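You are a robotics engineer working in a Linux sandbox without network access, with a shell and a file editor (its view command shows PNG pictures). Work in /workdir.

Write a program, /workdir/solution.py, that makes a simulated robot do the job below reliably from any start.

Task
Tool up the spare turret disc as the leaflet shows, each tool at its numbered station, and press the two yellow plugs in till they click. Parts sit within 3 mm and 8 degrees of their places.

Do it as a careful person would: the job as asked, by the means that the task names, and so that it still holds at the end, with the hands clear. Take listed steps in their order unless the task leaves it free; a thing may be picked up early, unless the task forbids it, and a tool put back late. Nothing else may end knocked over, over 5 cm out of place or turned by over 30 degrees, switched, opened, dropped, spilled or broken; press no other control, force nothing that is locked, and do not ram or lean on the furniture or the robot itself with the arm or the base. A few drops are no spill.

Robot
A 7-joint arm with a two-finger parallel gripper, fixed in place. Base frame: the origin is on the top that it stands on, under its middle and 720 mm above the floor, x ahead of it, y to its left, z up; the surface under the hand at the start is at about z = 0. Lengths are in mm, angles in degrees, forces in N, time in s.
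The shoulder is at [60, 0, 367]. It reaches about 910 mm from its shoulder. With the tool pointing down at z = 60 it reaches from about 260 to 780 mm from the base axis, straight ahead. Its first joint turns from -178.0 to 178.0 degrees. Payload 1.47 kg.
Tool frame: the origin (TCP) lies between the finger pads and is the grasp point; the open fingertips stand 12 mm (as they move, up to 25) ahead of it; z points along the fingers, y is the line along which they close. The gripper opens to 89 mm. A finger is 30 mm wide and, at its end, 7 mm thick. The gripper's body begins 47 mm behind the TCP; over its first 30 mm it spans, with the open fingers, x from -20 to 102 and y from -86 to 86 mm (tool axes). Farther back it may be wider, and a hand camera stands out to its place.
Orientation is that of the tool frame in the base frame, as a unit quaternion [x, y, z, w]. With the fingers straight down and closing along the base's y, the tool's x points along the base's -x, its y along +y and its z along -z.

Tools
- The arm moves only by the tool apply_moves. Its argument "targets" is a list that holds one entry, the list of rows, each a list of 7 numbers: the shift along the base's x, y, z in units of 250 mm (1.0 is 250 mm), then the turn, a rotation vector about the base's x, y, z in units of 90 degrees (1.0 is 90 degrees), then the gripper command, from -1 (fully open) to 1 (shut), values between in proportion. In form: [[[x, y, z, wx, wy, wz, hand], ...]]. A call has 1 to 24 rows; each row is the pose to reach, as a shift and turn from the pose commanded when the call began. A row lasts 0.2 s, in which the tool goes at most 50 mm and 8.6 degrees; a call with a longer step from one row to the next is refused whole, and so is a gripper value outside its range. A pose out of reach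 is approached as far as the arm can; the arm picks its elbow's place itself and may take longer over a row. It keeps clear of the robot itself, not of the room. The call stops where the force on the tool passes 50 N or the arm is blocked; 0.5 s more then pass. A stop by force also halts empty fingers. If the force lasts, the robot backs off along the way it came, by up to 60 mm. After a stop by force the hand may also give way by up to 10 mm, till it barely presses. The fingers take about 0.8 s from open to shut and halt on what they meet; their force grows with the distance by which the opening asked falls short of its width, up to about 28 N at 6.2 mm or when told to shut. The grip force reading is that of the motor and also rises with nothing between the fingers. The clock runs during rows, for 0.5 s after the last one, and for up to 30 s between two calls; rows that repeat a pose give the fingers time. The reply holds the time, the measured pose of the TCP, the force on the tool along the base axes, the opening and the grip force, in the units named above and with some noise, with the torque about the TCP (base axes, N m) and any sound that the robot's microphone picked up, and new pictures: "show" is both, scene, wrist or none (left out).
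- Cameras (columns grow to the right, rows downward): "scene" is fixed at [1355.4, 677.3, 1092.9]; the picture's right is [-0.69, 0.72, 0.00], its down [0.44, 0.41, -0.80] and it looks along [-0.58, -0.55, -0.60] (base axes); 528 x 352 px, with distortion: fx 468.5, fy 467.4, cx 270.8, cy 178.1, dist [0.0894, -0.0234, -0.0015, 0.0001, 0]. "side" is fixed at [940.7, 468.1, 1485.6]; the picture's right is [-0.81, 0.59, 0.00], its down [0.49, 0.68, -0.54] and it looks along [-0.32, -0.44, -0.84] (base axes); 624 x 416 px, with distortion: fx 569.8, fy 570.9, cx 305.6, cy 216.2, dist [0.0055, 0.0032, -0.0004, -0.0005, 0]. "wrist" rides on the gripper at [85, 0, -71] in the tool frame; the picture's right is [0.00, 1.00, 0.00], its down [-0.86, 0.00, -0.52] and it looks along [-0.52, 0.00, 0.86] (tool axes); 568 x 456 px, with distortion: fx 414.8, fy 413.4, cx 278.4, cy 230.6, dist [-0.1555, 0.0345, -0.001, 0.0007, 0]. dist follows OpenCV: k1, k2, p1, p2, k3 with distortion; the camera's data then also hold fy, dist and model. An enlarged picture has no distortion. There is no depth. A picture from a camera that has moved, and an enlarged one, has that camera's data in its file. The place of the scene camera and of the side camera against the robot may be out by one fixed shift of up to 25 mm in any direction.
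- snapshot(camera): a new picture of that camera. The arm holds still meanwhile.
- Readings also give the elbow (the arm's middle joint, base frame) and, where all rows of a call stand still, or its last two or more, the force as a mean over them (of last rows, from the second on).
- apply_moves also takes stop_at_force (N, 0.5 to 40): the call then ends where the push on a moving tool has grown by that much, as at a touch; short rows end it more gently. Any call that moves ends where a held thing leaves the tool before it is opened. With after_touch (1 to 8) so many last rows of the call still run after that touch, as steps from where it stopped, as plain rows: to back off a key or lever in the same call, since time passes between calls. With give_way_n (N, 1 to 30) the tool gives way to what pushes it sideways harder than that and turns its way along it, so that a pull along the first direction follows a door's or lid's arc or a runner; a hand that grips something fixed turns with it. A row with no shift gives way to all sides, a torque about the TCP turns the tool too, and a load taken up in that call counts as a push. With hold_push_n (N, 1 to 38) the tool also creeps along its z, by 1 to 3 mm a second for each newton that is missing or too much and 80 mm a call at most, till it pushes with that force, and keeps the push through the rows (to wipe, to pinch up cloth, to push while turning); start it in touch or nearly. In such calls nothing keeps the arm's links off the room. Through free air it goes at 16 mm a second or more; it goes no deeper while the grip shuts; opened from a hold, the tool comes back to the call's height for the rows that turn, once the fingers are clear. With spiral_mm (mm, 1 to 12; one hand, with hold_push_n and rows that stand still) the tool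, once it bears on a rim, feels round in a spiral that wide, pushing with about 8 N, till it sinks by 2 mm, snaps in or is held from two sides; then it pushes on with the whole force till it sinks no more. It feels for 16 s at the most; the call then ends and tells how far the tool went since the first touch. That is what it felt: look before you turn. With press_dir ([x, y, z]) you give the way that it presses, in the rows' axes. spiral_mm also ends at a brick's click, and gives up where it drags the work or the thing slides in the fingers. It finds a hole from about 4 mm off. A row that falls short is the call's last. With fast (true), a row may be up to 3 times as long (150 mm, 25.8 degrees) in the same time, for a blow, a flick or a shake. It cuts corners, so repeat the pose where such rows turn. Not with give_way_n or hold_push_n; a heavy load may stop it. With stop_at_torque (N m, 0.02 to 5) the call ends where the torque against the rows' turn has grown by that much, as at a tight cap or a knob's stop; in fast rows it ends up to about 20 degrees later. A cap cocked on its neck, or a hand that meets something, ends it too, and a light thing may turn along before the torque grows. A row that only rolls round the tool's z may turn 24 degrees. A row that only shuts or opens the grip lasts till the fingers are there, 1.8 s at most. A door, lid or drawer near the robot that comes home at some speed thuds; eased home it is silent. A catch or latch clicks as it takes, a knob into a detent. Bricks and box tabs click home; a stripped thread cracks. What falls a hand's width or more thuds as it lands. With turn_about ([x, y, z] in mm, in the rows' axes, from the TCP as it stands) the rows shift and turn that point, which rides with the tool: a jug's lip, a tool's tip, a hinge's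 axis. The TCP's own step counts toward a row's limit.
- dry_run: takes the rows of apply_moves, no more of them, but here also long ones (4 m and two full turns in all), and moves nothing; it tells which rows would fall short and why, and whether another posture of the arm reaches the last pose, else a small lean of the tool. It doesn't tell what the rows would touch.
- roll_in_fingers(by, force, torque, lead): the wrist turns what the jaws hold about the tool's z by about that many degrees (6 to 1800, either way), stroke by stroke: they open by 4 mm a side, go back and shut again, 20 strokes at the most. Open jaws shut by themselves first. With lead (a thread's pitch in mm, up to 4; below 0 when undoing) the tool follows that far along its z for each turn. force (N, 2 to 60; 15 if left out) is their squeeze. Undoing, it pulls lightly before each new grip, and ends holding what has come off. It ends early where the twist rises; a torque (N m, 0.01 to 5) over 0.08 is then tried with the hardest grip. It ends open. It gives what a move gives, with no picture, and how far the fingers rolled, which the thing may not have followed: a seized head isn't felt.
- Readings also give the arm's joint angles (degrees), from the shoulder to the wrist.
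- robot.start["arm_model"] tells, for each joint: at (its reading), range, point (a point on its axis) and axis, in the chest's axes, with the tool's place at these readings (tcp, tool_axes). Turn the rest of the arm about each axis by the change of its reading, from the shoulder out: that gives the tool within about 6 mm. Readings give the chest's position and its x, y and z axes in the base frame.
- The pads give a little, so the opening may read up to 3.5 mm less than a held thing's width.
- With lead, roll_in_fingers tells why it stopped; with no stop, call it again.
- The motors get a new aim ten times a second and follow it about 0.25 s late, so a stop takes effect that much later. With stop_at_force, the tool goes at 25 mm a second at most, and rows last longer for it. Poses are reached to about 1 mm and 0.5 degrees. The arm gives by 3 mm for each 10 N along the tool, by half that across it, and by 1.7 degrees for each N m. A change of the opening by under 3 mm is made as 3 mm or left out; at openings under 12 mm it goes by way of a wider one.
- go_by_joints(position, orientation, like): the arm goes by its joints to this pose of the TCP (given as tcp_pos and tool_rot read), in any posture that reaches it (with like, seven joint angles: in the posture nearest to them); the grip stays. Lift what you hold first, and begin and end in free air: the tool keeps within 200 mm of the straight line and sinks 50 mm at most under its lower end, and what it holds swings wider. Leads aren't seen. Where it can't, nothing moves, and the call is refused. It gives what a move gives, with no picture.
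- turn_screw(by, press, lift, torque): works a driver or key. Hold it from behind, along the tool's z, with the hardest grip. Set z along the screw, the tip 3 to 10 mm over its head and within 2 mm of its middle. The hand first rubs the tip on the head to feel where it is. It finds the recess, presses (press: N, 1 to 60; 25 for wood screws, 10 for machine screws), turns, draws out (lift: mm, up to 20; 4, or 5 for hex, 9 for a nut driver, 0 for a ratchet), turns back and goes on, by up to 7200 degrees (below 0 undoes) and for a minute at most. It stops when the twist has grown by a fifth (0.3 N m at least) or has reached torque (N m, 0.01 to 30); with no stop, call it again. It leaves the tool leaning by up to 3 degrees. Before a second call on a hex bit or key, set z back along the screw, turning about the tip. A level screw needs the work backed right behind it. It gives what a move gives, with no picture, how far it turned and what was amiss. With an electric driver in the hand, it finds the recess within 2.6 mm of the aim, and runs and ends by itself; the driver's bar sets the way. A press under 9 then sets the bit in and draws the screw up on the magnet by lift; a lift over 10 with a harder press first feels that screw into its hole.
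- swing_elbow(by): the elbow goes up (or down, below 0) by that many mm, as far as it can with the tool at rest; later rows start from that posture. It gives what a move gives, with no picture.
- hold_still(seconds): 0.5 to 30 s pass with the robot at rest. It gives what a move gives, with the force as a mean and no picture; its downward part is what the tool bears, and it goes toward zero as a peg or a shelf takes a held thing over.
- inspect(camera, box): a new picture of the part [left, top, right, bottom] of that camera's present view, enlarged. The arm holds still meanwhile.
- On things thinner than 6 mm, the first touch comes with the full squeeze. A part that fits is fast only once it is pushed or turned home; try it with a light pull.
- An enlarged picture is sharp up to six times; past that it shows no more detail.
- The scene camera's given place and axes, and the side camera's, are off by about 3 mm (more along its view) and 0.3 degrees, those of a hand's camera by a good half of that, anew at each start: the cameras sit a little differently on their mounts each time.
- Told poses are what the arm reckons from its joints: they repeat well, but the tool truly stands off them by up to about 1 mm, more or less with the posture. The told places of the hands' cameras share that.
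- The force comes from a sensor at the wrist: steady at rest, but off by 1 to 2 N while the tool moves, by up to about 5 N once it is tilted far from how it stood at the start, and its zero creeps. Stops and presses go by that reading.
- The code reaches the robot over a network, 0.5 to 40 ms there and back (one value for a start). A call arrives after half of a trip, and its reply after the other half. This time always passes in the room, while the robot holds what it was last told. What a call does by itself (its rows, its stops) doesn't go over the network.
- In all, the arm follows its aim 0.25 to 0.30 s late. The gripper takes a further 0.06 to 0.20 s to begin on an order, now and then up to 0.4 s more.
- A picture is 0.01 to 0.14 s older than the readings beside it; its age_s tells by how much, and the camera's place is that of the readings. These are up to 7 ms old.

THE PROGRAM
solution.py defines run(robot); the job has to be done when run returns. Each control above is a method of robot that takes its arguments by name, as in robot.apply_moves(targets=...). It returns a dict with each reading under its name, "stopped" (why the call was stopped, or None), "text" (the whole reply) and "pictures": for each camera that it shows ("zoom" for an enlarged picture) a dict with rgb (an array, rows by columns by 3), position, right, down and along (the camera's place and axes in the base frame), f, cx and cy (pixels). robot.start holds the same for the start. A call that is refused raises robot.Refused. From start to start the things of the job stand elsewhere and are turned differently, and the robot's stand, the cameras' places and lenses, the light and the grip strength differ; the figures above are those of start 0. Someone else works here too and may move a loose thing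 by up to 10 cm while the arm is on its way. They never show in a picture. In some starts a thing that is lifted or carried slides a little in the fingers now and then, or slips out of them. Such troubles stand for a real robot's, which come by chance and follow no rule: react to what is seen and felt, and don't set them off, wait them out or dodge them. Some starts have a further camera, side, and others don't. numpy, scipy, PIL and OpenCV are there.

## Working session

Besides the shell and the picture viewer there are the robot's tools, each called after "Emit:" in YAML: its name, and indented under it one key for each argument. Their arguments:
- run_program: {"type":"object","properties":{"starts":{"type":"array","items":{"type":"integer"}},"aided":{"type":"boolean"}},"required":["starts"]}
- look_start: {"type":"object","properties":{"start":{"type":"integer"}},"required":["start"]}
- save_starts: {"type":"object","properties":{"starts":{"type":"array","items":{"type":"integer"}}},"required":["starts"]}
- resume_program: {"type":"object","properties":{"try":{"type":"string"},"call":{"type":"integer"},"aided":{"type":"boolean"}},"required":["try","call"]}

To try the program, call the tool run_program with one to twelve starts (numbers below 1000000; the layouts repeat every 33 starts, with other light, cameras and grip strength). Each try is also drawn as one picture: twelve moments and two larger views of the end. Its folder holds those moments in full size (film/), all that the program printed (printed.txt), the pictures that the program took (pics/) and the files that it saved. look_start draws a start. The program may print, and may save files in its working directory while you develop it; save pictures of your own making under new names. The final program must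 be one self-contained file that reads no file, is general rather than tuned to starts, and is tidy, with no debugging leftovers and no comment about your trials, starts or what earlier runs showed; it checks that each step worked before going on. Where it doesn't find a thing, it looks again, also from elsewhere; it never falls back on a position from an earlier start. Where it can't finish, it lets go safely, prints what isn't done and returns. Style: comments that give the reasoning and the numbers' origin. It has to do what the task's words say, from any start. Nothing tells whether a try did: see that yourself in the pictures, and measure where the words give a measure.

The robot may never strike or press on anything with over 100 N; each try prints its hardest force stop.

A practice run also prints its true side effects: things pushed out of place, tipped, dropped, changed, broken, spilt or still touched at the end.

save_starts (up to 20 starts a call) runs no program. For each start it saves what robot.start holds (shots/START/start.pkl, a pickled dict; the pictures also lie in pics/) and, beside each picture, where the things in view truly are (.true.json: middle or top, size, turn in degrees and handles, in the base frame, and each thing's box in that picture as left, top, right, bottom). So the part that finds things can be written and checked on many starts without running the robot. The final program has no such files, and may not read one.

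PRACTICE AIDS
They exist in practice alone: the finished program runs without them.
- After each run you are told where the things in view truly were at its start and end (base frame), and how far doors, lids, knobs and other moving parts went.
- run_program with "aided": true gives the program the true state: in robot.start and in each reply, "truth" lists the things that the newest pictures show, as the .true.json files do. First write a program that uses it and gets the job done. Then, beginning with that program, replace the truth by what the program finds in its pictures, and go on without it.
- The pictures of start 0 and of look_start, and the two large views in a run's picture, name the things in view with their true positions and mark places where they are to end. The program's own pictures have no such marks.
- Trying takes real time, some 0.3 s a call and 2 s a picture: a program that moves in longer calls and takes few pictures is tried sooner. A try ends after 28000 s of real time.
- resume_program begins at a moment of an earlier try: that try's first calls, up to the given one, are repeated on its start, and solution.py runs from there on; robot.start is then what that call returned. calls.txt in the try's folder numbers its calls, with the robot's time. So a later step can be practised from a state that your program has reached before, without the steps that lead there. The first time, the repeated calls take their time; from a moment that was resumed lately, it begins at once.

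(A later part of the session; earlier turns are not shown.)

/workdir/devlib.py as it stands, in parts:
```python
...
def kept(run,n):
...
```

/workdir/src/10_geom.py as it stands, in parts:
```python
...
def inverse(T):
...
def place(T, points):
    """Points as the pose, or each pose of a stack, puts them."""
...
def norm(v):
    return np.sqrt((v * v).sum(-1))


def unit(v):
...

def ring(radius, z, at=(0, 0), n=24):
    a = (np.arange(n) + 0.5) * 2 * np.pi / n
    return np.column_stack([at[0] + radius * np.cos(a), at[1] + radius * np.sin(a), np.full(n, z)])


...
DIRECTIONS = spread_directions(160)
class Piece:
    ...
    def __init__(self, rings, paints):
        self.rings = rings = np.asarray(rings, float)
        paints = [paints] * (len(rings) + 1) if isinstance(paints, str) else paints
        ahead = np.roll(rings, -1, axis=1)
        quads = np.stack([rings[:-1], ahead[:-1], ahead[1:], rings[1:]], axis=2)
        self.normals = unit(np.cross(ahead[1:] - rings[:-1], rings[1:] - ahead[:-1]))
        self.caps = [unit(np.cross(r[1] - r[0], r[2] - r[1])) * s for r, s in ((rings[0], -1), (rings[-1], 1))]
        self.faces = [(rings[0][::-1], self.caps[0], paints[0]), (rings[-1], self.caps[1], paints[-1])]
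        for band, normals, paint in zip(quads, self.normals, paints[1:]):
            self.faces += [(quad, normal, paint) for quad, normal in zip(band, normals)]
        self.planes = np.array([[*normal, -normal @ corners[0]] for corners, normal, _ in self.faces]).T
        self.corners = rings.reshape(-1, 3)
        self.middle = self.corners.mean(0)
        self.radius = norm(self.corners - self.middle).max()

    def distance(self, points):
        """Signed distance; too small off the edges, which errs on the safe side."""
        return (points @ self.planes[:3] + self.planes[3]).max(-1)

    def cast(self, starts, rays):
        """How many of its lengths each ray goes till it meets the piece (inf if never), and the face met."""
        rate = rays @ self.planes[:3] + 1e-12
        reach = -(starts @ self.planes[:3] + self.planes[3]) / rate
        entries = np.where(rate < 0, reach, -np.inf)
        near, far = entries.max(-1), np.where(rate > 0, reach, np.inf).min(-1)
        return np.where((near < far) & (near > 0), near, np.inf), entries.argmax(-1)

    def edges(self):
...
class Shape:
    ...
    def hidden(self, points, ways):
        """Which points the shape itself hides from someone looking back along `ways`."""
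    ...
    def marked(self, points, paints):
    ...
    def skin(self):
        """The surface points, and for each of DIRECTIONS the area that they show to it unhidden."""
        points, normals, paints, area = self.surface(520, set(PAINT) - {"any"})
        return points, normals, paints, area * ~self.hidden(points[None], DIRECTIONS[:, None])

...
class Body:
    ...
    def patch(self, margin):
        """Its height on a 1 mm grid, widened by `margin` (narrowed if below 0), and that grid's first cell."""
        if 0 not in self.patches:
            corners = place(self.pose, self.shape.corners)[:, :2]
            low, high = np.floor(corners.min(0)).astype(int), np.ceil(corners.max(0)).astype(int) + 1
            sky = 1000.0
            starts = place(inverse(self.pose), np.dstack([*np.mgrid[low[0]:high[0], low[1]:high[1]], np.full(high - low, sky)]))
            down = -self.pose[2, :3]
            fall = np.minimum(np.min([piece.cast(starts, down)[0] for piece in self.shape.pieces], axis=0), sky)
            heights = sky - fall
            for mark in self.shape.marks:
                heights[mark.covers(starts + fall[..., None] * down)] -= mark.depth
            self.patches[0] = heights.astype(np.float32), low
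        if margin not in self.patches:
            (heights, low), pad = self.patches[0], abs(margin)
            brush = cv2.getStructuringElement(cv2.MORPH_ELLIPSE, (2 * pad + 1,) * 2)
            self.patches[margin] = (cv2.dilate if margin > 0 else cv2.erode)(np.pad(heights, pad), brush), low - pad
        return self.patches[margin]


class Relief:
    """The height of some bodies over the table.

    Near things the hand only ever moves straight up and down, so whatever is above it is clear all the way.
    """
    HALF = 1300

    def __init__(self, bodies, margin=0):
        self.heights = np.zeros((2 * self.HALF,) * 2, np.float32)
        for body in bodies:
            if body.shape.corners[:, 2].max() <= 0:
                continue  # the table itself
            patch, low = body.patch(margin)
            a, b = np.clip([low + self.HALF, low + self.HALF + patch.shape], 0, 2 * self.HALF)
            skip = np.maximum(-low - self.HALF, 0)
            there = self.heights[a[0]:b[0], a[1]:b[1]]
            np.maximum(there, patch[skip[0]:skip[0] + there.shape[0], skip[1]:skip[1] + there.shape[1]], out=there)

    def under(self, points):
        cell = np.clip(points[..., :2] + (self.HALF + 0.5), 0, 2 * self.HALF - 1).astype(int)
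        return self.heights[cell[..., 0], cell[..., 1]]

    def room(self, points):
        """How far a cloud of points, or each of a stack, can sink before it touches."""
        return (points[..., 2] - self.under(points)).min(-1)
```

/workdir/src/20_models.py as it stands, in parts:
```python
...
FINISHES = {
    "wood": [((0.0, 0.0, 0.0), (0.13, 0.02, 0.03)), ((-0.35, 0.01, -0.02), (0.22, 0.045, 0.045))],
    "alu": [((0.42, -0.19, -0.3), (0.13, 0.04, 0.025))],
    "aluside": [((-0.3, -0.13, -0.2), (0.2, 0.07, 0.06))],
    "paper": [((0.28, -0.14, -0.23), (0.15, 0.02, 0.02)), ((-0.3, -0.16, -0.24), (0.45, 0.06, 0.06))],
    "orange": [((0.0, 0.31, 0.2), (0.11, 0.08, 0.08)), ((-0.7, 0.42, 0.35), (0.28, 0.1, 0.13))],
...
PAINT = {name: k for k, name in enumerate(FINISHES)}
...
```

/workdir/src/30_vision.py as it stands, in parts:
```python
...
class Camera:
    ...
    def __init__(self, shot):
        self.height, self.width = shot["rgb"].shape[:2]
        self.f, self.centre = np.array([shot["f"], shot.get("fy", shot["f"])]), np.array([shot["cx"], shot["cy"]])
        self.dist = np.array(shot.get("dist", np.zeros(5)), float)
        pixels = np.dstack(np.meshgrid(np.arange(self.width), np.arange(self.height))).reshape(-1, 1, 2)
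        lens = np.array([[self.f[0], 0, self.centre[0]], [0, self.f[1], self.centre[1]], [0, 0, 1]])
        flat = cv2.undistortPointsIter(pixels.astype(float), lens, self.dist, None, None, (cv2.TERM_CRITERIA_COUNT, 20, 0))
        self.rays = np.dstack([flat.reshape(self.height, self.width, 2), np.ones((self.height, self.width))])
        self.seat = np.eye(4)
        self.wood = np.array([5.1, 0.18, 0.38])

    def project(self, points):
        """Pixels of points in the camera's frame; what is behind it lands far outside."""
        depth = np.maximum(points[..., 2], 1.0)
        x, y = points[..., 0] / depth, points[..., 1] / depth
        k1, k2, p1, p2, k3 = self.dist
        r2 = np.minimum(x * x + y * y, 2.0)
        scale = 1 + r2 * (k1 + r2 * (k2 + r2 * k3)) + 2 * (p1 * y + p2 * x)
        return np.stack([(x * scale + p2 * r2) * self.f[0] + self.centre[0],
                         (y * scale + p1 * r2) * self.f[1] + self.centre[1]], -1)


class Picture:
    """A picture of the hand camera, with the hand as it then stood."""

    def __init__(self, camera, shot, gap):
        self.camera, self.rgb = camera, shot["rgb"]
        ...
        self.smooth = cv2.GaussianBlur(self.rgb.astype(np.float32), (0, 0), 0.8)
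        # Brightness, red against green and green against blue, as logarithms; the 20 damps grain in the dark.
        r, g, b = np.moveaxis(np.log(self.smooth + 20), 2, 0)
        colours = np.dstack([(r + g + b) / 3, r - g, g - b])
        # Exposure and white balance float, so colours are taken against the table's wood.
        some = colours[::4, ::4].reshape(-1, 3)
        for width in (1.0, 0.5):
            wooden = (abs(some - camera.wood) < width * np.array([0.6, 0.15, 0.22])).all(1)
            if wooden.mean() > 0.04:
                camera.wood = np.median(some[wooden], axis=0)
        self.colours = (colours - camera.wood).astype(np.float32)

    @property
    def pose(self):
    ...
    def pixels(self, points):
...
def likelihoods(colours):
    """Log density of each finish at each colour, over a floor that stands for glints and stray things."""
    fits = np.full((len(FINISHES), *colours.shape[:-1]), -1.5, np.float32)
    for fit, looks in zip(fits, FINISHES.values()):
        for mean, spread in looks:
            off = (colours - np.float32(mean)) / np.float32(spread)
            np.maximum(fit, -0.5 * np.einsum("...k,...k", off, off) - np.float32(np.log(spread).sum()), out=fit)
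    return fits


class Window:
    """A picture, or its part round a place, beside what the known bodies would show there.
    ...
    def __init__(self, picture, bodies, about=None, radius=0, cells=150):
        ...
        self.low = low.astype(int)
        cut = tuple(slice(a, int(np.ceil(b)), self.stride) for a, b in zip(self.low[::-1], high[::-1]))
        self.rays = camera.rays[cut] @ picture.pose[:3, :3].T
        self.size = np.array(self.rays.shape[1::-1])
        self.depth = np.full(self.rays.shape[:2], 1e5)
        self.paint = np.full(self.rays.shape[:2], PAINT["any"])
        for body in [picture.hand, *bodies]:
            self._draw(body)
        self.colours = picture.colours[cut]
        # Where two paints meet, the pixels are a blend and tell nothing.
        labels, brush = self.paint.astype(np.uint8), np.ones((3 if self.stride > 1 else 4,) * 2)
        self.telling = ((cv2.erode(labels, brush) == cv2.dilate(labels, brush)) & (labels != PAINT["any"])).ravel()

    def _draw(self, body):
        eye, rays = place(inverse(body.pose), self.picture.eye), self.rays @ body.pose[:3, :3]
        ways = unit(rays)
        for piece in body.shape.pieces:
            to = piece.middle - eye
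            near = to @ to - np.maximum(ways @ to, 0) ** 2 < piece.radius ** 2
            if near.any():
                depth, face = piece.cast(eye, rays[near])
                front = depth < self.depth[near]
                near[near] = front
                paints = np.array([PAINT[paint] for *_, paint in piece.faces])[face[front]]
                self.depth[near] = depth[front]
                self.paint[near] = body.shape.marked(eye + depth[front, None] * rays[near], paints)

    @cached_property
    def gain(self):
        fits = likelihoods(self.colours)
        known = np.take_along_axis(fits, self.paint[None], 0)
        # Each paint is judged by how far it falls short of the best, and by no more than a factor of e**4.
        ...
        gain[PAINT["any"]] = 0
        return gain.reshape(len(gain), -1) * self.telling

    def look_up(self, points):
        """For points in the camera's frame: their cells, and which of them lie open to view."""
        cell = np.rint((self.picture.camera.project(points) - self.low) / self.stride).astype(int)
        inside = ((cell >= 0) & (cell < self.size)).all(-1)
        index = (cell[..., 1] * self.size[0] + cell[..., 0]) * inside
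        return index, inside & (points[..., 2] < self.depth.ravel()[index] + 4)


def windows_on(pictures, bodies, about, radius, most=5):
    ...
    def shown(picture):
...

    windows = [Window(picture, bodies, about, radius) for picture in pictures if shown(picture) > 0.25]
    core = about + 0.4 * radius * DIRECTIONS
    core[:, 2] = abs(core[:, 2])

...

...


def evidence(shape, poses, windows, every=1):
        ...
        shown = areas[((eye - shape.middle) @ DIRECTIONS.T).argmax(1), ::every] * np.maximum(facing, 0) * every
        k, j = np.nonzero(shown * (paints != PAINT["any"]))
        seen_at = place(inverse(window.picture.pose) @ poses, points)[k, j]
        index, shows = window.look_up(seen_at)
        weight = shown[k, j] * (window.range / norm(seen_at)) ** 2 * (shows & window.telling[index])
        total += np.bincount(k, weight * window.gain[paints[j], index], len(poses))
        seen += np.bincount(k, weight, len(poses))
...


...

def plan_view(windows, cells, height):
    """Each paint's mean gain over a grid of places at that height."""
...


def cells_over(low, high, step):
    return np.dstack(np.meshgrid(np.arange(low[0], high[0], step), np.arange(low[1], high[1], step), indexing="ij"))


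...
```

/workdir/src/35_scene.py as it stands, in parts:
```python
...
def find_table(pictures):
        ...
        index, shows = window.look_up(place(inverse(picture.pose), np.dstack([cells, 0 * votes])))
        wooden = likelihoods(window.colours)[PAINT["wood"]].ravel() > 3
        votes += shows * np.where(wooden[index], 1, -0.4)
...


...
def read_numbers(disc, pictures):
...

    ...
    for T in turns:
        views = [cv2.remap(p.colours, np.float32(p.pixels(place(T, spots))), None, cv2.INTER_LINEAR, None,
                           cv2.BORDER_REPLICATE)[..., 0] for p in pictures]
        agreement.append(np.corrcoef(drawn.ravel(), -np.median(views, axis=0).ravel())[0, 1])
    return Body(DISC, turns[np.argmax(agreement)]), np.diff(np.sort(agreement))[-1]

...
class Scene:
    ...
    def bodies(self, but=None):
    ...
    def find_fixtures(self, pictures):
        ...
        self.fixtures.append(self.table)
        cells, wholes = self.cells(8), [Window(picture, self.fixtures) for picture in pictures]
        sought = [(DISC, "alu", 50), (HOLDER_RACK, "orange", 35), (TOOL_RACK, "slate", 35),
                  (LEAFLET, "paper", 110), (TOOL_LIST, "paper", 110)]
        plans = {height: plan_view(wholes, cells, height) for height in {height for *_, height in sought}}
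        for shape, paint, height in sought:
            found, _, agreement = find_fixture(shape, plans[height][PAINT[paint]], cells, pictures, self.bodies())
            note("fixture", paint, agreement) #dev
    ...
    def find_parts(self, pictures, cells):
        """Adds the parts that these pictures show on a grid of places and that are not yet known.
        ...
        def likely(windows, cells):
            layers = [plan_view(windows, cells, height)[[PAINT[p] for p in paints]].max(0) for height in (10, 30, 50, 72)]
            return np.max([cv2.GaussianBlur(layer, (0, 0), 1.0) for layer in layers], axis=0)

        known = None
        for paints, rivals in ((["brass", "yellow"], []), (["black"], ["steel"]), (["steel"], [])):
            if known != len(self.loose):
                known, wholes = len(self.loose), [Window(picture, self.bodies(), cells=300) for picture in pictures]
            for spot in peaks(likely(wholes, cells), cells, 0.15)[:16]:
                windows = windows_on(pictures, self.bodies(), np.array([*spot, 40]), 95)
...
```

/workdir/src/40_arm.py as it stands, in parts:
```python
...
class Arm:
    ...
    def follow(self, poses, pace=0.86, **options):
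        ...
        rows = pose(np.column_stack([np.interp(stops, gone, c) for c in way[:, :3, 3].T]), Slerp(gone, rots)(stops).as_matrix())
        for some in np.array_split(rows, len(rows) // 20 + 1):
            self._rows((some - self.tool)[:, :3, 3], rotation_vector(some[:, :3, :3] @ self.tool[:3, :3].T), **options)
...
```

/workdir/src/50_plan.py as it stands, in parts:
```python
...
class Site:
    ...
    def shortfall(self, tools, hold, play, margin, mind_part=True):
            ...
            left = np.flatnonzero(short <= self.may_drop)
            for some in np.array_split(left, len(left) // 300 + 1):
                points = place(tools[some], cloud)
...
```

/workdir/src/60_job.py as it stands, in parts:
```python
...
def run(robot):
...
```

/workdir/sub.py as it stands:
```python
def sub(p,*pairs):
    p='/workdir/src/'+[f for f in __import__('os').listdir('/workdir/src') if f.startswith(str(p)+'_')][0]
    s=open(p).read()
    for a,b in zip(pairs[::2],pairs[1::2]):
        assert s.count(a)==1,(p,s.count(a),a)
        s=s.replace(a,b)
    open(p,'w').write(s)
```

Emit:
run_program:
  starts: [1,2,3,4,5,9,13,14,18,20,23,25]
  aided: true

```text
start 1: the program ran to its end; ended at 763 s after 401 calls; force stops 0; side effects: none; picture: runs/015_start1/film.png
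truly, at the start (base frame, mm): round tool holder middle [324.0, -60.0, 32.0], turned 57.0 degrees; brass reducing sleeve middle [-33.0, -346.0, 19.0], turned 132.0 degrees; spot drill middle [7.0, -236.0, 45.0], turned 180.0 degrees; round tool holder middle [523.0, 14.0, 32.0], turned -162.0 degrees; brass reducing sleeve middle [121.0, -311.0, 19.0], turned -4.0 degrees; twist drill middle [119.0, -236.0, 66.0], turned 180.0 degrees; round tool holder middle [405.0, -35.0, 32.0], turned -30.0 degrees; brass reducing sleeve middle [7.0, -164.0, 25.0], turned 180.0 degrees; countersink middle [81.0, -439.0, 44.0], turned 170.0 degrees; round tool holder middle [727.0, 38.0, 32.0], turned -83.0 degrees; brass reducing sleeve middle [-116.0, -168.0, 19.0], turned 136.0 degrees; thread tap middle [63.0, -236.0, 56.0], turned 180.0 degrees; square turning holder middle [542.0, -99.0, 33.0], turned -157.0 degrees; square turning holder middle [506.0, -446.0, 33.0], turned 169.0 degrees; yellow blanking plug middle [618.0, -240.0, 39.0], turned 180.0 degrees; yellow blanking plug middle [684.0, -240.0, 39.0], turned 180.0 degrees
truly, at the end (base frame, mm): round tool holder middle [210.0, -230.0, 52.0], turned 28.0 degrees; brass reducing sleeve middle [390.0, -230.0, 77.0], turned -155.0 degrees; spot drill middle [300.0, -140.0, 96.0], turned -94.0 degrees; round tool holder middle [300.0, -140.0, 52.0], turned -176.0 degrees; brass reducing sleeve middle [300.0, -320.0, 77.0], turned 15.0 degrees; twist drill middle [210.0, -229.0, 117.0], turned -168.0 degrees; round tool holder middle [300.0, -320.0, 52.0], turned -116.0 degrees; brass reducing sleeve middle [210.0, -229.0, 77.0], turned -144.0 degrees; countersink middle [300.0, -319.0, 100.0], turned -159.0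 degrees; round tool holder middle [390.0, -230.0, 52.0], turned -86.0 degrees; brass reducing sleeve middle [300.0, -140.0, 77.0], turned 174.0 degrees; thread tap middle [390.0, -230.0, 107.0], turned -82.0 degrees; square turning holder middle [226.0, -156.0, 53.0], turned 135.0 degrees; square turning holder middle [375.0, -304.0, 53.0], turned -45.0 degrees; yellow blanking plug middle [236.0, -294.0, 53.0], turned 150.0 degrees; yellow blanking plug middle [364.0, -167.0, 53.0], turned 165.0 degrees
The disc is tooled up.

start 2: the simulator could not run this start; take another

start 3: the simulator could not run this start; take another

start 4: the simulator could not run this start; take another

start 5: the program ran to its end; ended at 1142 s after 542 calls; force stops 0; side effects: none; picture: runs/015_start5/film.png
truly, at the start (base frame, mm): round tool holder middle [304.0, 237.0, 32.0], turned 83.0 degrees; brass reducing sleeve middle [306.0, -208.0, 19.0], turned 121.0 degrees; round tool holder middle [732.0, 252.0, 32.0], turned -107.0 degrees; twist drill middle [286.0, -47.0, 66.0], turned -135.0 degrees; round tool holder middle [807.0, 359.0, 32.0], turned 58.0 degrees; countersink middle [168.0, -166.0, 49.0], turned -135.0 degrees; round tool holder middle [566.0, 528.0, 32.0], turned 61.0 degrees; brass reducing sleeve middle [456.0, -117.0, 19.0], turned -104.0 degrees; thread tap middle [247.0, -87.0, 56.0], turned -135.0 degrees; square turning holder middle [411.0, 315.0, 14.0], turned 115.0 degrees; square turning holder middle [676.0, 119.0, 33.0], turned 30.0 degrees; yellow blanking plug middle [642.0, 303.0, 39.0], turned -135.0 degrees; yellow blanking plug middle [689.0, 349.0, 39.0], turned -135.0 degrees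; leaflet middle [784.0, -31.0, 133.0], turned -133.0 degrees
truly, at the end (base frame, mm): round tool holder middle [473.0, 21.0, 52.0], turned 41.0 degrees; brass reducing sleeve middle [346.0, 148.0, 77.0], turned -165.0 degrees; spot drill middle [346.0, 148.0, 96.0], turned -16.0 degrees; round tool holder middle [346.0, 21.0, 52.0], turned -58.0 degrees; brass reducing sleeve middle [473.0, 148.0, 77.0], turned 109.0 degrees; twist drill middle [346.0, 21.0, 117.0], turned -105.0 degrees; round tool holder middle [346.0, 148.0, 52.0], turned -100.0 degrees; brass reducing sleeve middle [346.0, 21.0, 77.0], turned 106.0 degrees; countersink middle [473.0, 21.0, 100.0], turned -82.0 degrees; round tool holder middle [474.0, 148.0, 52.0], turned 33.0 degrees; brass reducing sleeve middle [473.0, 21.0, 77.0], turned -78.0 degrees; thread tap middle [473.0, 149.0, 107.0], turned -42.0 degrees; square turning holder middle [411.0, 315.0, 14.0], turned 115.0 degrees; square turning holder middle [305.0, 85.0, 53.0], turned 178.0 degrees; yellow blanking plug middle [410.0, 175.0, 53.0], turned -121.0 degrees; yellow blanking plug middle [410.0, -5.0, 55.0], turned -168.0 degrees
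square holder at station 6: the hand can't get at the square holder
square holder at station 6: the hand can't get at the square holder
square holder at station 6: the hand can't get at the square holder
square holder at station 6: the hand can't get at the square holder
square holder at station 6: the hand can't get at the square holder
square holder at station 6: the hand can't get at the square holder
square holder at station 6: the hand can't get at the square holder
square holder at station 6: the hand can't get at the square holder
square holder at station 6: the hand can't get at the square holder
square holder at station 6: the hand can't get at the square holder
square holder at station 6: the hand can't get at the square holder
square holder at station 6: the hand can't get at the square holder
square holder at station 6: the hand can't get at the square holder
square holder at station 6: the hand can't get at the square holder
square holder at station 6: the hand can't get at the square holder
Not done: square holder at station 6

start 9: the simulator could not run this start; take another

start 13: the program ran to its end; ended at 1034 s after 504 calls; force stops 0; side effects: none; picture: runs/015_start13/film.png
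truly, at the start (base frame, mm): round tool holder middle [430.0, -172.0, 20.0], turned 144.0 degrees; brass reducing sleeve middle [-44.0, -327.0, 19.0], turned -18.0 degrees; round tool holder middle [411.0, -378.0, 40.0], turned -111.0 degrees; brass reducing sleeve middle [-130.0, -243.0, 19.0], turned 28.0 degrees; twist drill middle [119.0, -286.0, 66.0], turned 180.0 degrees; round tool holder middle [498.0, -67.0, 32.0], turned -97.0 degrees; brass reducing sleeve middle [29.0, -325.0, 20.0], turned 79.0 degrees; countersink middle [-82.0, -410.0, 44.0], turned -4.0 degrees; round tool holder middle [760.0, -131.0, 32.0], turned -23.0 degrees; brass reducing sleeve middle [165.0, -443.0, 19.0], turned 126.0 degrees; thread tap middle [63.0, -286.0, 56.0], turned 180.0 degrees; square turning holder middle [656.0, -437.0, 33.0], turned -94.0 degrees; square turning holder middle [535.0, -358.0, 33.0], turned 57.0 degrees; yellow blanking plug middle [618.0, -290.0, 39.0], turned 180.0 degrees; yellow blanking plug middle [684.0, -290.0, 39.0], turned 180.0 degrees; leaflet middle [421.0, -604.0, 133.0], turned -176.0 degrees
truly, at the end (base frame, mm): round tool holder middle [210.0, -280.0, 52.0], turned 165.0 degrees; brass reducing sleeve middle [390.0, -280.0, 77.0], turned 30.0 degrees; spot drill middle [299.0, -190.0, 96.0], turned -100.0 degrees; round tool holder middle [390.0, -280.0, 52.0], turned -105.0 degrees; brass reducing sleeve middle [299.0, -190.0, 77.0], turned 121.0 degrees; twist drill middle [209.0, -280.0, 117.0], turned -164.0 degrees; round tool holder middle [300.0, -370.0, 52.0], turned -145.0 degrees; brass reducing sleeve middle [209.0, -280.0, 77.0], turned 105.0 degrees; countersink middle [299.0, -369.0, 100.0], turned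 44.0 degrees; round tool holder middle [300.0, -190.0, 52.0], turned -24.0 degrees; brass reducing sleeve middle [299.0, -370.0, 77.0], turned 143.0 degrees; thread tap middle [390.0, -279.0, 107.0], turned -84.0 degrees; square turning holder middle [636.0, -362.0, 18.0], turned -90.0 degrees; square turning holder middle [226.0, -206.0, 53.0], turned 136.0 degrees; yellow blanking plug middle [236.0, -344.0, 53.0], turned 144.0 degrees; yellow blanking plug middle [364.0, -217.0, 53.0], turned -180.0 degrees
square holder at station 2: the fingers did not get hold of the square holder
square holder at station 6: the hand can't get at the square holder
square holder at station 6: the hand can't get at the square holder
square holder at station 6: the hand can't get at the square holder
square holder at station 6: the hand can't get at the square holder
square holder at station 6: the hand can't get at the square holder
square holder at station 6: the hand can't get at the square holder
square holder at station 6: the hand can't get at the square holder
square holder at station 6: the hand can't get at the square holder
square holder at station 6: the hand can't get at the square holder
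square holder at station 6: the hand can't get at the square holder
square holder at station 6: the hand can't get at the square holder
square holder at station 6: the hand can't get at the square holder
square holder at station 6: the hand can't get at the square holder
square holder at station 6: the hand can't get at the square holder
square holder at station 6: the hand can't get at the square holder
Not done: square holder at station 6

start 14: the program ran to its end; ended at 974 s after 473 calls; force stops 1, the hardest at 50 N; side effects: none; picture: runs/015_start14/film.png
truly, at the start (base frame, mm): round tool holder middle [331.0, 340.0, 32.0], turned -69.0 degrees; brass reducing sleeve middle [298.0, -172.0, 19.0], turned -113.0 degrees; spot drill middle [172.0, -162.0, 45.0], turned -135.0 degrees; round tool holder middle [461.0, 169.0, 36.0], turned -120.0 degrees; brass reducing sleeve middle [247.0, -249.0, 19.0], turned -121.0 degrees; twist drill middle [251.0, -83.0, 66.0], turned -135.0 degrees; round tool holder middle [345.0, 250.0, 32.0], turned 43.0 degrees; brass reducing sleeve middle [177.0, 83.0, 19.0], turned 104.0 degrees; countersink middle [441.0, -98.0, 44.0], turned 41.0 degrees; round tool holder middle [745.0, 358.0, 32.0], turned 121.0 degrees; brass reducing sleeve middle [134.0, -322.0, 19.0], turned 151.0 degrees; thread tap middle [211.0, -122.0, 56.0], turned -135.0 degrees; square turning holder middle [591.0, 30.0, 33.0], turned -127.0 degrees; square turning holder middle [498.0, 436.0, 33.0], turned 143.0 degrees; yellow blanking plug middle [607.0, 267.0, 39.0], turned -135.0 degrees; yellow blanking plug middle [653.0, 314.0, 39.0], turned -135.0 degrees
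truly, at the end (base frame, mm): round tool holder middle [438.0, 113.0, 52.0], turned -80.0 degrees; brass reducing sleeve middle [298.0, -172.0, 19.0], turned -113.0 degrees; spot drill middle [311.0, 113.0, 96.0], turned -41.0 degrees; round tool holder middle [311.0, 113.0, 52.0], turned -56.0 degrees; brass reducing sleeve middle [438.0, -14.0, 77.0], turned -66.0 degrees; twist drill middle [251.0, -83.0, 66.0], turned -135.0 degrees; round tool holder middle [438.0, -14.0, 52.0], turned 15.0 degrees; brass reducing sleeve middle [438.0, 113.0, 77.0], turned 40.0 degrees; countersink middle [438.0, -14.0, 100.0], turned 54.0 degrees; round tool holder middle [1019.0, 335.0, 20.0], turned 86.0 degrees; brass reducing sleeve middle [311.0, 114.0, 77.0], turned -103.0 degrees; thread tap middle [438.0, 113.0, 107.0], turned -41.0 degrees; square turning holder middle [480.0, 50.0, 53.0], turned 1.0 degrees; square turning holder middle [270.0, 50.0, 53.0], turned 180.0 degrees; yellow blanking plug middle [375.0, -40.0, 53.0], turned -155.0 degrees; yellow blanking plug middle [375.0, 140.0, 53.0], turned -130.0 degrees
square holder at station 2: the square holder slipped out of the fingers
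round holder at station 3: the round holder slipped out of the fingers
thread tap at station 7: the thread tap is no longer where it was
Not done: round holder at station 3, sleeve at station 3, twist drill at station 3

start 18: the simulator could not run this start; take another

start 20: the simulator could not run this start; take another

start 23: the simulator could not run this start; take another

start 25: the simulator could not run this start; take another
```

```bash
cd /workdir; ls -d runs/015*; for d in runs/015*; do echo $d $(ls $d | tr '\n' ' '); tail -1 $d/log.txt 2>/dev/null| cut -c1-150; done; tail -1 runs/014_start0/log.txt; cat /tmp/t6.out; free -m; df -h /workdir | tail -1
```

```text
runs/015_start1
runs/015_start13
runs/015_start14
runs/015_start18
runs/015_start2
runs/015_start20
runs/015_start23
runs/015_start25
runs/015_start3
runs/015_start4
runs/015_start5
runs/015_start9
runs/015_start1 calls.txt film film.png kept log.txt moves.txt pics printed.txt solution.py
401  762.5 end: real 1542.05 cpu 181.13 MB 582
runs/015_start13 calls.txt film film.png kept log.txt moves.txt pics printed.txt solution.py
504 1033.6 end: real 1732.59 cpu 237.23 MB 1609
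runs/015_start14 calls.txt film film.png kept log.txt moves.txt pics printed.txt solution.py
473  973.8 end: real 1739.81 cpu 246.78 MB 527
runs/015_start18 log.txt moves.txt pics printed.txt solution.py
 31   44.0 disc [298.9 -229.5 0.0] 89.98 0.33 [0.5 1.2 0.9]
runs/015_start2 log.txt moves.txt pics printed.txt solution.py
 31   42.5 disc [250.2 -280.0 0.0] 90.12 0.33 [-0.7 2.3 2.1]
runs/015_start20 log.txt moves.txt pics printed.txt solution.py
 32   45.9 disc [409.8 84.5 0.0] 134.92 0.34 [0.1 -0.8 -4.6]
runs/015_start23 log.txt moves.txt pics printed.txt solution.py
 33   51.9 disc [409.9 84.5 0.0] 134.93 0.32 [-0.1 -0.9 -0.9]
runs/015_start25 log.txt moves.txt pics printed.txt solution.py
 32   47.0 disc [410.3 85.3 0.0] 134.87 0.35 [-0.7 -0.5 -0.0]
runs/015_start3 log.txt moves.txt pics printed.txt solution.py
 31   44.9 disc [199.7 -280.0 0.0] 90.08 0.32 [-0.4 0.3 -3.8]
runs/015_start4 log.txt moves.txt pics printed.txt solution.py
 31   44.5 disc [198.7 -279.8 0.0] 90.17 0.28 [-0.8 -0.1 0.6]
runs/015_start5 calls.txt film film.png kept log.txt moves.txt pics printed.txt solution.py
542 1141.5 end: real 1971.30 cpu 280.68 MB 1481
runs/015_start9 log.txt moves.txt pics printed.txt solution.py
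 32   47.4 disc [410.0 84.6 0.0] 134.97 0.34 [0.3 0.4 0.2]
569 1048.7 end: real 1310.33 cpu 275.10 MB 676
both.sh: line 1:  4265 Killed                     python3 $1 1 > /tmp/b 2>&1
both.sh: line 1:  4264 Killed                     python3 $1 0 > /tmp/a 2>&1
               total        used        free      shared  buff/cache   available
Mem:            3984         353        3505          13         349        3631
Swap:              0           0           0
/dev/vda        252G  2.8G   79G   4% /
```

```bash
cd /workdir && python3 - <<'E'
from sub import sub
sub(10,'''        return points, normals, paints, area * ~self.hidden(points[None], DIRECTIONS[:, None])''',
'''        return points, normals, paints, area * ~np.array([self.hidden(points, way[None]) for way in DIRECTIONS])''',
'''    HALF = 1300

    def __init__(self, bodies, margin=0):
        self.heights = np.zeros((2 * self.HALF,) * 2, np.float32)
        for body in bodies:
            if body.shape.corners[:, 2].max() <= 0:
                continue  # the table itself
            patch, low = body.patch(margin)
            a, b = np.clip([low + self.HALF, low + self.HALF + patch.shape], 0, 2 * self.HALF)
            skip = np.maximum(-low - self.HALF, 0)
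            there = self.heights[a[0]:b[0], a[1]:b[1]]
            np.maximum(there, patch[skip[0]:skip[0] + there.shape[0], skip[1]:skip[1] + there.shape[1]], out=there)

    def under(self, points):
        cell = np.clip(points[..., :2] + (self.HALF + 0.5), 0, 2 * self.HALF - 1).astype(int)
        return self.heights[cell[..., 0], cell[..., 1]]
''','''
    def __init__(self, bodies, margin=0):
        patches = [body.patch(margin) for body in bodies if body.shape.corners[:, 2].max() > 0]  # all but the table
        bounds = np.array([end for patch, low in patches for end in (low, low + patch.shape)] or [(0, 0)])
        self.low = bounds.min(0) - 1  # a rim of bare table stands for all that lies outside
        self.heights = np.zeros(bounds.max(0) + 1 - self.low, np.float32)
        for patch, low in patches:
            there = self.heights[tuple(map(slice, low - self.low, low - self.low + patch.shape))]
            np.maximum(there, patch, out=there)

    def under(self, points):
        cells = [(points[..., k] + (0.5 - self.low[k])).astype(int) for k in (0, 1)]
        return self.heights.take(np.ravel_multi_index(cells, self.heights.shape, mode="clip"))
''',
'''            fall = np.minimum(np.min([piece.cast(starts, down)[0] for piece in self.shape.pieces], axis=0), sky)
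''','''            fall = np.concatenate([np.min([piece.cast(strip, down)[0] for piece in self.shape.pieces], axis=0)
                                   for strip in np.array_split(starts, len(starts) // 40 + 1)]).clip(max=sky)
''')
sub(30,'''        self.rays = np.dstack([flat.reshape(self.height, self.width, 2), np.ones((self.height, self.width))])''',
'''        self.rays = np.float32(np.dstack([flat.reshape(self.height, self.width, 2), np.ones((self.height, self.width))]))''',
'''        # Brightness, red against green and green against blue, as logarithms; the 20 damps grain in the dark.
        r, g, b = np.moveaxis(np.log(self.smooth + 20), 2, 0)
        colours = np.dstack([(r + g + b) / 3, r - g, g - b])
        # Exposure and white balance float, so colours are taken against the table's wood.
        some = colours[::4, ::4].reshape(-1, 3)
''','''        # Exposure and white balance float, so colours are taken against the table's wood.
        some = log_colours(self.smooth[::4, ::4]).reshape(-1, 3)
''',
'''        self.colours = (colours - camera.wood).astype(np.float32)
''','''        self.wood = np.float32(camera.wood)
''',
'''class Picture:
''','''def log_colours(rgb):
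    """Brightness, red against green and green against blue, as logarithms; the 20 damps grain in the dark."""
    r, g, b = np.moveaxis(np.log(rgb + 20), -1, 0)
    return np.stack([(r + g + b) / 3, r - g, g - b], -1)


class Picture:
''',
'''        cut = tuple(slice(a, int(np.ceil(b)), self.stride) for a, b in zip(self.low[::-1], high[::-1]))
        self.rays = camera.rays[cut] @ picture.pose[:3, :3].T
        self.size = np.array(self.rays.shape[1::-1])
        self.depth = np.full(self.rays.shape[:2], 1e5)
        self.paint = np.full(self.rays.shape[:2], PAINT["any"])
        for body in [picture.hand, *bodies]:
            self._draw(body)
        self.colours = picture.colours[cut]
        # Where two paints meet, the pixels are a blend and tell nothing.
        labels, brush = self.paint.astype(np.uint8), np.ones((3 if self.stride > 1 else 4,) * 2)
        self.telling = ((cv2.erode(labels, brush) == cv2.dilate(labels, brush)) & (labels != PAINT["any"])).ravel()

    def _draw(self, body):
        eye, rays = place(inverse(body.pose), self.picture.eye), self.rays @ body.pose[:3, :3]
        ways = unit(rays)
        for piece in body.shape.pieces:
            to = piece.middle - eye
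            near = to @ to - np.maximum(ways @ to, 0) ** 2 < piece.radius ** 2
            if near.any():
                depth, face = piece.cast(eye, rays[near])
                front = depth < self.depth[near]
                near[near] = front
                paints = np.array([PAINT[paint] for *_, paint in piece.faces])[face[front]]
                self.depth[near] = depth[front]
                self.paint[near] = body.shape.marked(eye + depth[front, None] * rays[near], paints)
''','''        self.cut = tuple(slice(a, int(np.ceil(b)), self.stride) for a, b in zip(self.low[::-1], high[::-1]))
        rays = camera.rays[self.cut]
        self.size = np.array(rays.shape[1::-1])
        self.depth = np.full(self.size.prod(), 1e5, np.float32)
        self.paint = np.full(self.size.prod(), PAINT["any"], np.uint8)
        self._draw([picture.hand, *bodies], rays.reshape(-1, 3))
        # Where two paints meet, the pixels are a blend and tell nothing.
        labels, brush = self.paint.reshape(rays.shape[:2]), np.ones((3 if self.stride > 1 else 4,) * 2)
        self.telling = ((cv2.erode(labels, brush) == cv2.dilate(labels, brush)) & (labels != PAINT["any"])).ravel()

    def _draw(self, bodies, rays):
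        ways = unit(rays)
        for body in bodies:
            camera = inverse(body.pose) @ self.picture.pose
            R, eye = camera[:3, :3], camera[:3, 3]
            for piece in body.shape.pieces:
                to = np.float32((piece.middle - eye) @ R)
                slack = to @ to - piece.radius ** 2
                near = np.flatnonzero(ways @ to > (np.sqrt(slack) if slack > 0 else -np.inf))
                for some in np.array_split(near, len(near) // 4000 + 1) if len(near) else ():
                    turned = rays[some] @ R.T
                    depth, face = piece.cast(eye, turned)
                    front = depth < self.depth[some]
                    self.depth[some[front]] = depth[front]
                    self.paint[some[front]] = body.shape.marked(eye + depth[front, None] * turned[front], piece.paints[face[front]])

    def colours(self):
        return log_colours(self.picture.smooth[self.cut]).reshape(-1, 3) - self.picture.wood
''',
'''        fits = likelihoods(self.colours)
''','''        fits = likelihoods(self.colours())
''',
'''        return gain.reshape(len(gain), -1) * self.telling''','''        return np.float16(gain * self.telling)''',
'''self.depth.ravel()[index]''','''self.depth[index]''')
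sub(10,'''        self.corners = rings.reshape(-1, 3)
''','''        self.paints = np.array([PAINT[paint] for *_, paint in self.faces])
        self.corners = rings.reshape(-1, 3)
''')
sub(35,'''likelihoods(window.colours)[PAINT["wood"]].ravel() > 3''','''likelihoods(window.colours())[PAINT["wood"]] > 3''',
'''        views = [cv2.remap(p.colours, np.float32(p.pixels(place(T, spots))), None, cv2.INTER_LINEAR, None,
                           cv2.BORDER_REPLICATE)[..., 0] for p in pictures]
''','''        views = [log_colours(cv2.remap(p.smooth, np.float32(p.pixels(place(T, spots))), None, cv2.INTER_LINEAR, None,
                                       cv2.BORDER_REPLICATE))[..., 0] - p.wood[0] for p in pictures]
''',
'''        known = None
        for paints, rivals in ((["brass", "yellow"], []), (["black"], ["steel"]), (["steel"], [])):
            if known != len(self.loose):
                known, wholes = len(self.loose), [Window(picture, self.bodies(), cells=300) for picture in pictures]
''','''        for paints, rivals in ((["brass", "yellow"], []), (["black"], ["steel"]), (["steel"], [])):
            wholes = (Window(picture, self.bodies(), cells=300) for picture in pictures)
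''',
'''            layers = [plan_view(windows, cells, height)[[PAINT[p] for p in paints]].max(0) for height in (10, 30, 50, 72)]
''','''            layers = plan_view(windows, cells, (10, 30, 50, 72), paints).max(0)
''',
'''        cells, wholes = self.cells(8), [Window(picture, self.fixtures) for picture in pictures]
''','''        cells, wholes = self.cells(8), [Window(picture, self.fixtures) for picture in pictures]
''',
'''        plans = {height: plan_view(wholes, cells, height) for height in {height for *_, height in sought}}
''','',
'''plans[height][PAINT[paint]]''','''plan_view(wholes, cells, [height], [paint])[0, 0]''')
s=open('src/30_vision.py').read()
a=s.index('def plan_view('); b=s.index('def cells_over(')
s=s[:a]+'''def plan_view(windows, cells, heights, paints):
    """For each paint and height, the mean gain over a grid of places."""
    points = np.float32([np.dstack([cells, np.full(cells.shape[:2], height)]) for height in heights])
    total, count = np.zeros((len(paints), *points.shape[:-1]), np.float32), np.full(points.shape[:-1], 0.7, np.float32)
    for window in windows:
        for k, layer in enumerate(points):
            index, shows = window.look_up(place(inverse(window.picture.pose), layer))
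            shows &= window.telling[index]
            total[:, k] += window.gain[[PAINT[paint] for paint in paints]][:, index] * shows
            count[k] += shows
    return total / count


'''+s[b:]
open('src/30_vision.py','w').write(s)
sub(50,'len(left) // 300 + 1','len(left) // 50 + 1')
E
python3 t8.py; cat > t9.py <<'E'
from devlib import *
import cProfile,pstats
sc,pics,d=kept('015_start13',1); sc.loose=[]
cProfile.run('sc.find_parts(pics,sc.cells(4))','/tmp/p'); pstats.Stats('/tmp/p').sort_stats('cumtime').print_stats(32)
E
python3 t9.py | cut -c1-130 | tail -36
```

```text
python rss 10 peak 10 cpu 0.0
libs rss 77 peak 77 cpu 0.4
import rss 86 peak 86 cpu 1.0
pictures rss 204 peak 203 cpu 1.4
fixtures rss 218 peak 232 cpu 4.9
parts rss 222 peak 233 cpu 43.4
[]
views rss 222 peak 233 cpu 44.0
1929 104
plan round holder 5.1 rss 223 peak 233 cpu 44.4
plan round holder 0.6 rss 223 peak 233 cpu 45.2
plan round holder 0.6 rss 223 peak 233 cpu 45.8
plan square holder 0.8 rss 223 peak 233 cpu 46.3
plan round holder 0.8 rss 223 peak 233 cpu 47.2
plan square holder 1.3 rss 223 peak 233 cpu 47.5

   ncalls  tottime  percall  cumtime  percall filename:lineno(function)
        1    0.000    0.000   36.584   36.584 {built-in method builtins.exec}
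        1    0.000    0.000   36.584   36.584 <string>:1(<module>)
        1    0.003    0.003   36.583   36.583 /workdir/src/35_scene.py:184(find_parts)
       33    0.001    0.000   19.885    0.603 /workdir/src/35_scene.py:169(identify)
       33    0.005    0.000   17.571    0.532 /workdir/src/35_scene.py:140(guesses)
     2819    5.059    0.002   16.113    0.006 /workdir/src/30_vision.py:157(evidence)
      245    0.004    0.000   15.015    0.061 /workdir/src/35_scene.py:152(climbed)
      245    0.132    0.001   15.010    0.061 /workdir/src/30_vision.py:187(climb)
      604    0.034    0.000   11.675    0.019 /workdir/src/30_vision.py:84(__init__)
      604    2.429    0.004   11.506    0.019 /workdir/src/30_vision.py:103(_draw)
   185682    9.920    0.000    9.920    0.000 {method 'reduce' of 'numpy.ufunc' objects}
       41    0.002    0.000    8.683    0.212 /workdir/src/35_scene.py:189(likely)
       41    0.447    0.011    8.676    0.212 /workdir/src/30_vision.py:296(plan_view)
       38    0.004    0.000    8.007    0.211 /workdir/src/30_vision.py:140(windows_on)
    19573    1.565    0.000    6.617    0.000 /workdir/src/10_geom.py:129(cast)
    18987    2.482    0.000    6.294    0.000 /workdir/src/30_vision.py:132(look_up)
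       84    0.001    0.000    3.813    0.045 /workdir/src/35_scene.py:194(<genexpr>)
    74324    0.875    0.000    3.675    0.000 /workdir/src/10_geom.py:64(norm)
      271    0.372    0.001    3.183    0.012 /workdir/src/30_vision.py:122(gain)
   106586    0.044    0.000    2.973    0.000 {method 'sum' of 'numpy.ndarray' objects}
    43021    2.810    0.000    2.867    0.000 /workdir/src/10_geom.py:46(place)
      271    1.763    0.007    2.628    0.010 /workdir/src/30_vision.py:68(likelihoods)
    22311    0.012    0.000    2.510    0.000 {method 'max' of 'numpy.ndarray' objects}
    26375    0.015    0.000    2.414    0.000 {method 'min' of 'numpy.ndarray' objects}
       42    0.001    0.000    2.257    0.054 /workdir/src/35_scene.py:79(sharpened)
      389    0.004    0.000    2.255    0.006 /workdir/src/35_scene.py:148(best_of)
       65    0.084    0.001    2.250    0.035 /workdir/src/30_vision.py:244(fit_edges)
    20013    0.013    0.000    2.077    0.000 {method 'all' of 'numpy.ndarray' objects}
```

```bash
cd /workdir && python3 - <<'E'
from sub import sub
sub(10,'''    return np.sqrt((v * v).sum(-1))''','''    return np.sqrt(np.einsum("...k,...k", v, v))''',
'''        """How many of its lengths each ray goes till it meets the piece (inf if never), and the face met."""
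        rate = rays @ self.planes[:3] + 1e-12
        reach = -(starts @ self.planes[:3] + self.planes[3]) / rate
        entries = np.where(rate < 0, reach, -np.inf)
        near, far = entries.max(-1), np.where(rate > 0, reach, np.inf).min(-1)
        return np.where((near < far) & (near > 0), near, np.inf), entries.argmax(-1)
''','''        """How many of its lengths each ray goes till it meets the piece (inf if never), and each face's plane."""
        rate = self.planes[:, :3] @ np.atleast_2d(rays).T + 1e-12
        reach = -(self.planes[:, :3] @ np.atleast_2d(starts).T + self.planes[:, 3:]) / rate
        entries = np.where(rate < 0, reach, -np.inf)
        near, far = entries.max(0), np.where(rate > 0, reach, np.inf).min(0)
        return np.where((near < far) & (near > 0), near, np.inf), entries
''',
'''for corners, normal, _ in self.faces]).T''','''for corners, normal, _ in self.faces])''',
'''        return (points @ self.planes[:3] + self.planes[3]).max(-1)''',
'''        return (self.planes[:, :3] @ points.reshape(-1, 3).T + self.planes[:, 3:]).max(0).reshape(points.shape[:-1])''',
'''            fall = np.concatenate([np.min([piece.cast(strip, down)[0] for piece in self.shape.pieces], axis=0)
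                                   for strip in np.array_split(starts, len(starts) // 40 + 1)]).clip(max=sky)
''','''            fall = np.concatenate([np.min([piece.cast(some, down)[0] for piece in self.shape.pieces], axis=0)
                                   for some in in_lots(starts.reshape(-1, 3), 4000)]).reshape(high - low).clip(max=sky)
''',
'''def ring(radius''','''def in_lots(items, size):
    """Splits an array evenly, so that what is worked out for each lot stays small."""
    return np.array_split(items, -(-len(items) // size)) if len(items) else []


def ring(radius''')
sub(30,'''np.array_split(near, len(near) // 4000 + 1) if len(near) else ():''','''in_lots(near, 2000):''',
'''                    depth, face = piece.cast(eye, turned)
''','''                    depth, entries = piece.cast(eye, turned)
''',
'''                    self.paint[some[front]] = body.shape.marked(eye + depth[front, None] * turned[front], piece.paints[face[front]])
''','''                    paints = piece.paints[entries[:, front].argmax(0)]
                    self.paint[some[front]] = body.shape.marked(eye + depth[front, None] * turned[front], paints)
''',
'''        cell = np.rint((self.picture.camera.project(points) - self.low) / self.stride).astype(int)
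        inside = ((cell >= 0) & (cell < self.size)).all(-1)
        index = (cell[..., 1] * self.size[0] + cell[..., 0]) * inside
''','''        column, row = (np.rint((at - low) / self.stride).astype(int)
                       for at, low in zip(self.picture.camera.columns_and_rows(points), self.low))
        inside = (column >= 0) & (column < self.size[0]) & (row >= 0) & (row < self.size[1])
        index = (row * self.size[0] + column) * inside
''',
'''    def project(self, points):
        """Pixels of points in the camera's frame; what is behind it lands far outside."""
''','''    def project(self, points):
        return np.stack(self.columns_and_rows(points), -1)

    def columns_and_rows(self, points):
        """Where points in the camera's frame show; what is behind it lands far outside."""
''',
'''        return np.stack([(x * scale + p2 * r2) * self.f[0] + self.centre[0],
                         (y * scale + p1 * r2) * self.f[1] + self.centre[1]], -1)''',
'''        return (x * scale + p2 * r2) * self.f[0] + self.centre[0], (y * scale + p1 * r2) * self.f[1] + self.centre[1]''',
'''    fits = np.full((len(FINISHES), *colours.shape[:-1]), -1.5, np.float32)
    for fit, looks in zip(fits, FINISHES.values()):
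        for mean, spread in looks:
            off = (colours - np.float32(mean)) / np.float32(spread)
            np.maximum(fit, -0.5 * np.einsum("...k,...k", off, off) - np.float32(np.log(spread).sum()), out=fit)
''','''    fits, channels = np.full((len(FINISHES), len(colours)), -1.5, np.float32), colours.T.copy()
    for fit, looks in zip(fits, FINISHES.values()):
        for mean, spread in np.float32(looks)[..., None]:
            np.maximum(fit, -0.5 * (((channels - mean) / spread) ** 2).sum(0) - np.log(spread).sum(), out=fit)
''',
'''    windows = [Window(picture, bodies, about, radius) for picture in pictures if shown(picture) > 0.25]
''','''    nearest = sorted((p for p in pictures if shown(p) > 0.25), key=lambda p: norm(p.eye - about))
    windows = [Window(picture, bodies, about, radius) for picture in nearest[:most + 4]]
''',
'''        k, j = np.nonzero(shown * (paints != PAINT["any"]))
        seen_at = place(inverse(window.picture.pose) @ poses, points)[k, j]
        index, shows = window.look_up(seen_at)
        weight = shown[k, j] * (window.range / norm(seen_at)) ** 2 * (shows & window.telling[index])
''','''        some = np.flatnonzero(shown > 0)
        k, j = np.divmod(some, len(points))
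        seen_at = place(inverse(window.picture.pose) @ poses, points).reshape(-1, 3).take(some, axis=0)
        index, shows = window.look_up(seen_at)
        weight = shown.take(some) * (window.range / norm(seen_at)) ** 2 * (shows & window.telling[index])
''')
sub(40,'np.array_split(rows, len(rows) // 20 + 1)','in_lots(rows, 20)')
sub(50,'np.array_split(left, len(left) // 50 + 1)','in_lots(left, 50)')
E
python3 t8.py | head -7;python3 t9.py | cut -c1-130 | tail -36 | head -18
```

```text
python rss 10 peak 10 cpu 0.0
libs rss 77 peak 77 cpu 0.4
import rss 86 peak 86 cpu 0.9
pictures rss 204 peak 204 cpu 1.3
fixtures rss 209 peak 233 cpu 3.3
parts rss 217 peak 233 cpu 22.2
[]

   ncalls  tottime  percall  cumtime  percall filename:lineno(function)
        1    0.000    0.000   17.923   17.923 {built-in method builtins.exec}
        1    0.000    0.000   17.923   17.923 <string>:1(<module>)
        1    0.002    0.002   17.923   17.923 /workdir/src/35_scene.py:184(find_parts)
       33    0.001    0.000   11.511    0.349 /workdir/src/35_scene.py:169(identify)
       33    0.003    0.000    9.648    0.292 /workdir/src/35_scene.py:140(guesses)
     2819    3.120    0.001    8.691    0.003 /workdir/src/30_vision.py:161(evidence)
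      245    0.003    0.000    8.245    0.034 /workdir/src/35_scene.py:152(climbed)
      245    0.077    0.000    8.241    0.034 /workdir/src/30_vision.py:192(climb)
      406    0.016    0.000    4.597    0.011 /workdir/src/30_vision.py:85(__init__)
      406    1.898    0.005    4.489    0.011 /workdir/src/30_vision.py:104(_draw)
       41    0.002    0.000    3.638    0.089 /workdir/src/35_scene.py:189(likely)
       41    0.387    0.009    3.633    0.089 /workdir/src/30_vision.py:301(plan_view)
       38    0.001    0.000    2.767    0.073 /workdir/src/30_vision.py:143(windows_on)
    42625    2.490    0.000    2.536    0.000 /workdir/src/10_geom.py:46(place)
    18789    0.771    0.000    2.376    0.000 /workdir/src/30_vision.py:134(look_up)
       84    0.001    0.000    1.918    0.023 /workdir/src/35_scene.py:194(<genexpr>)
```

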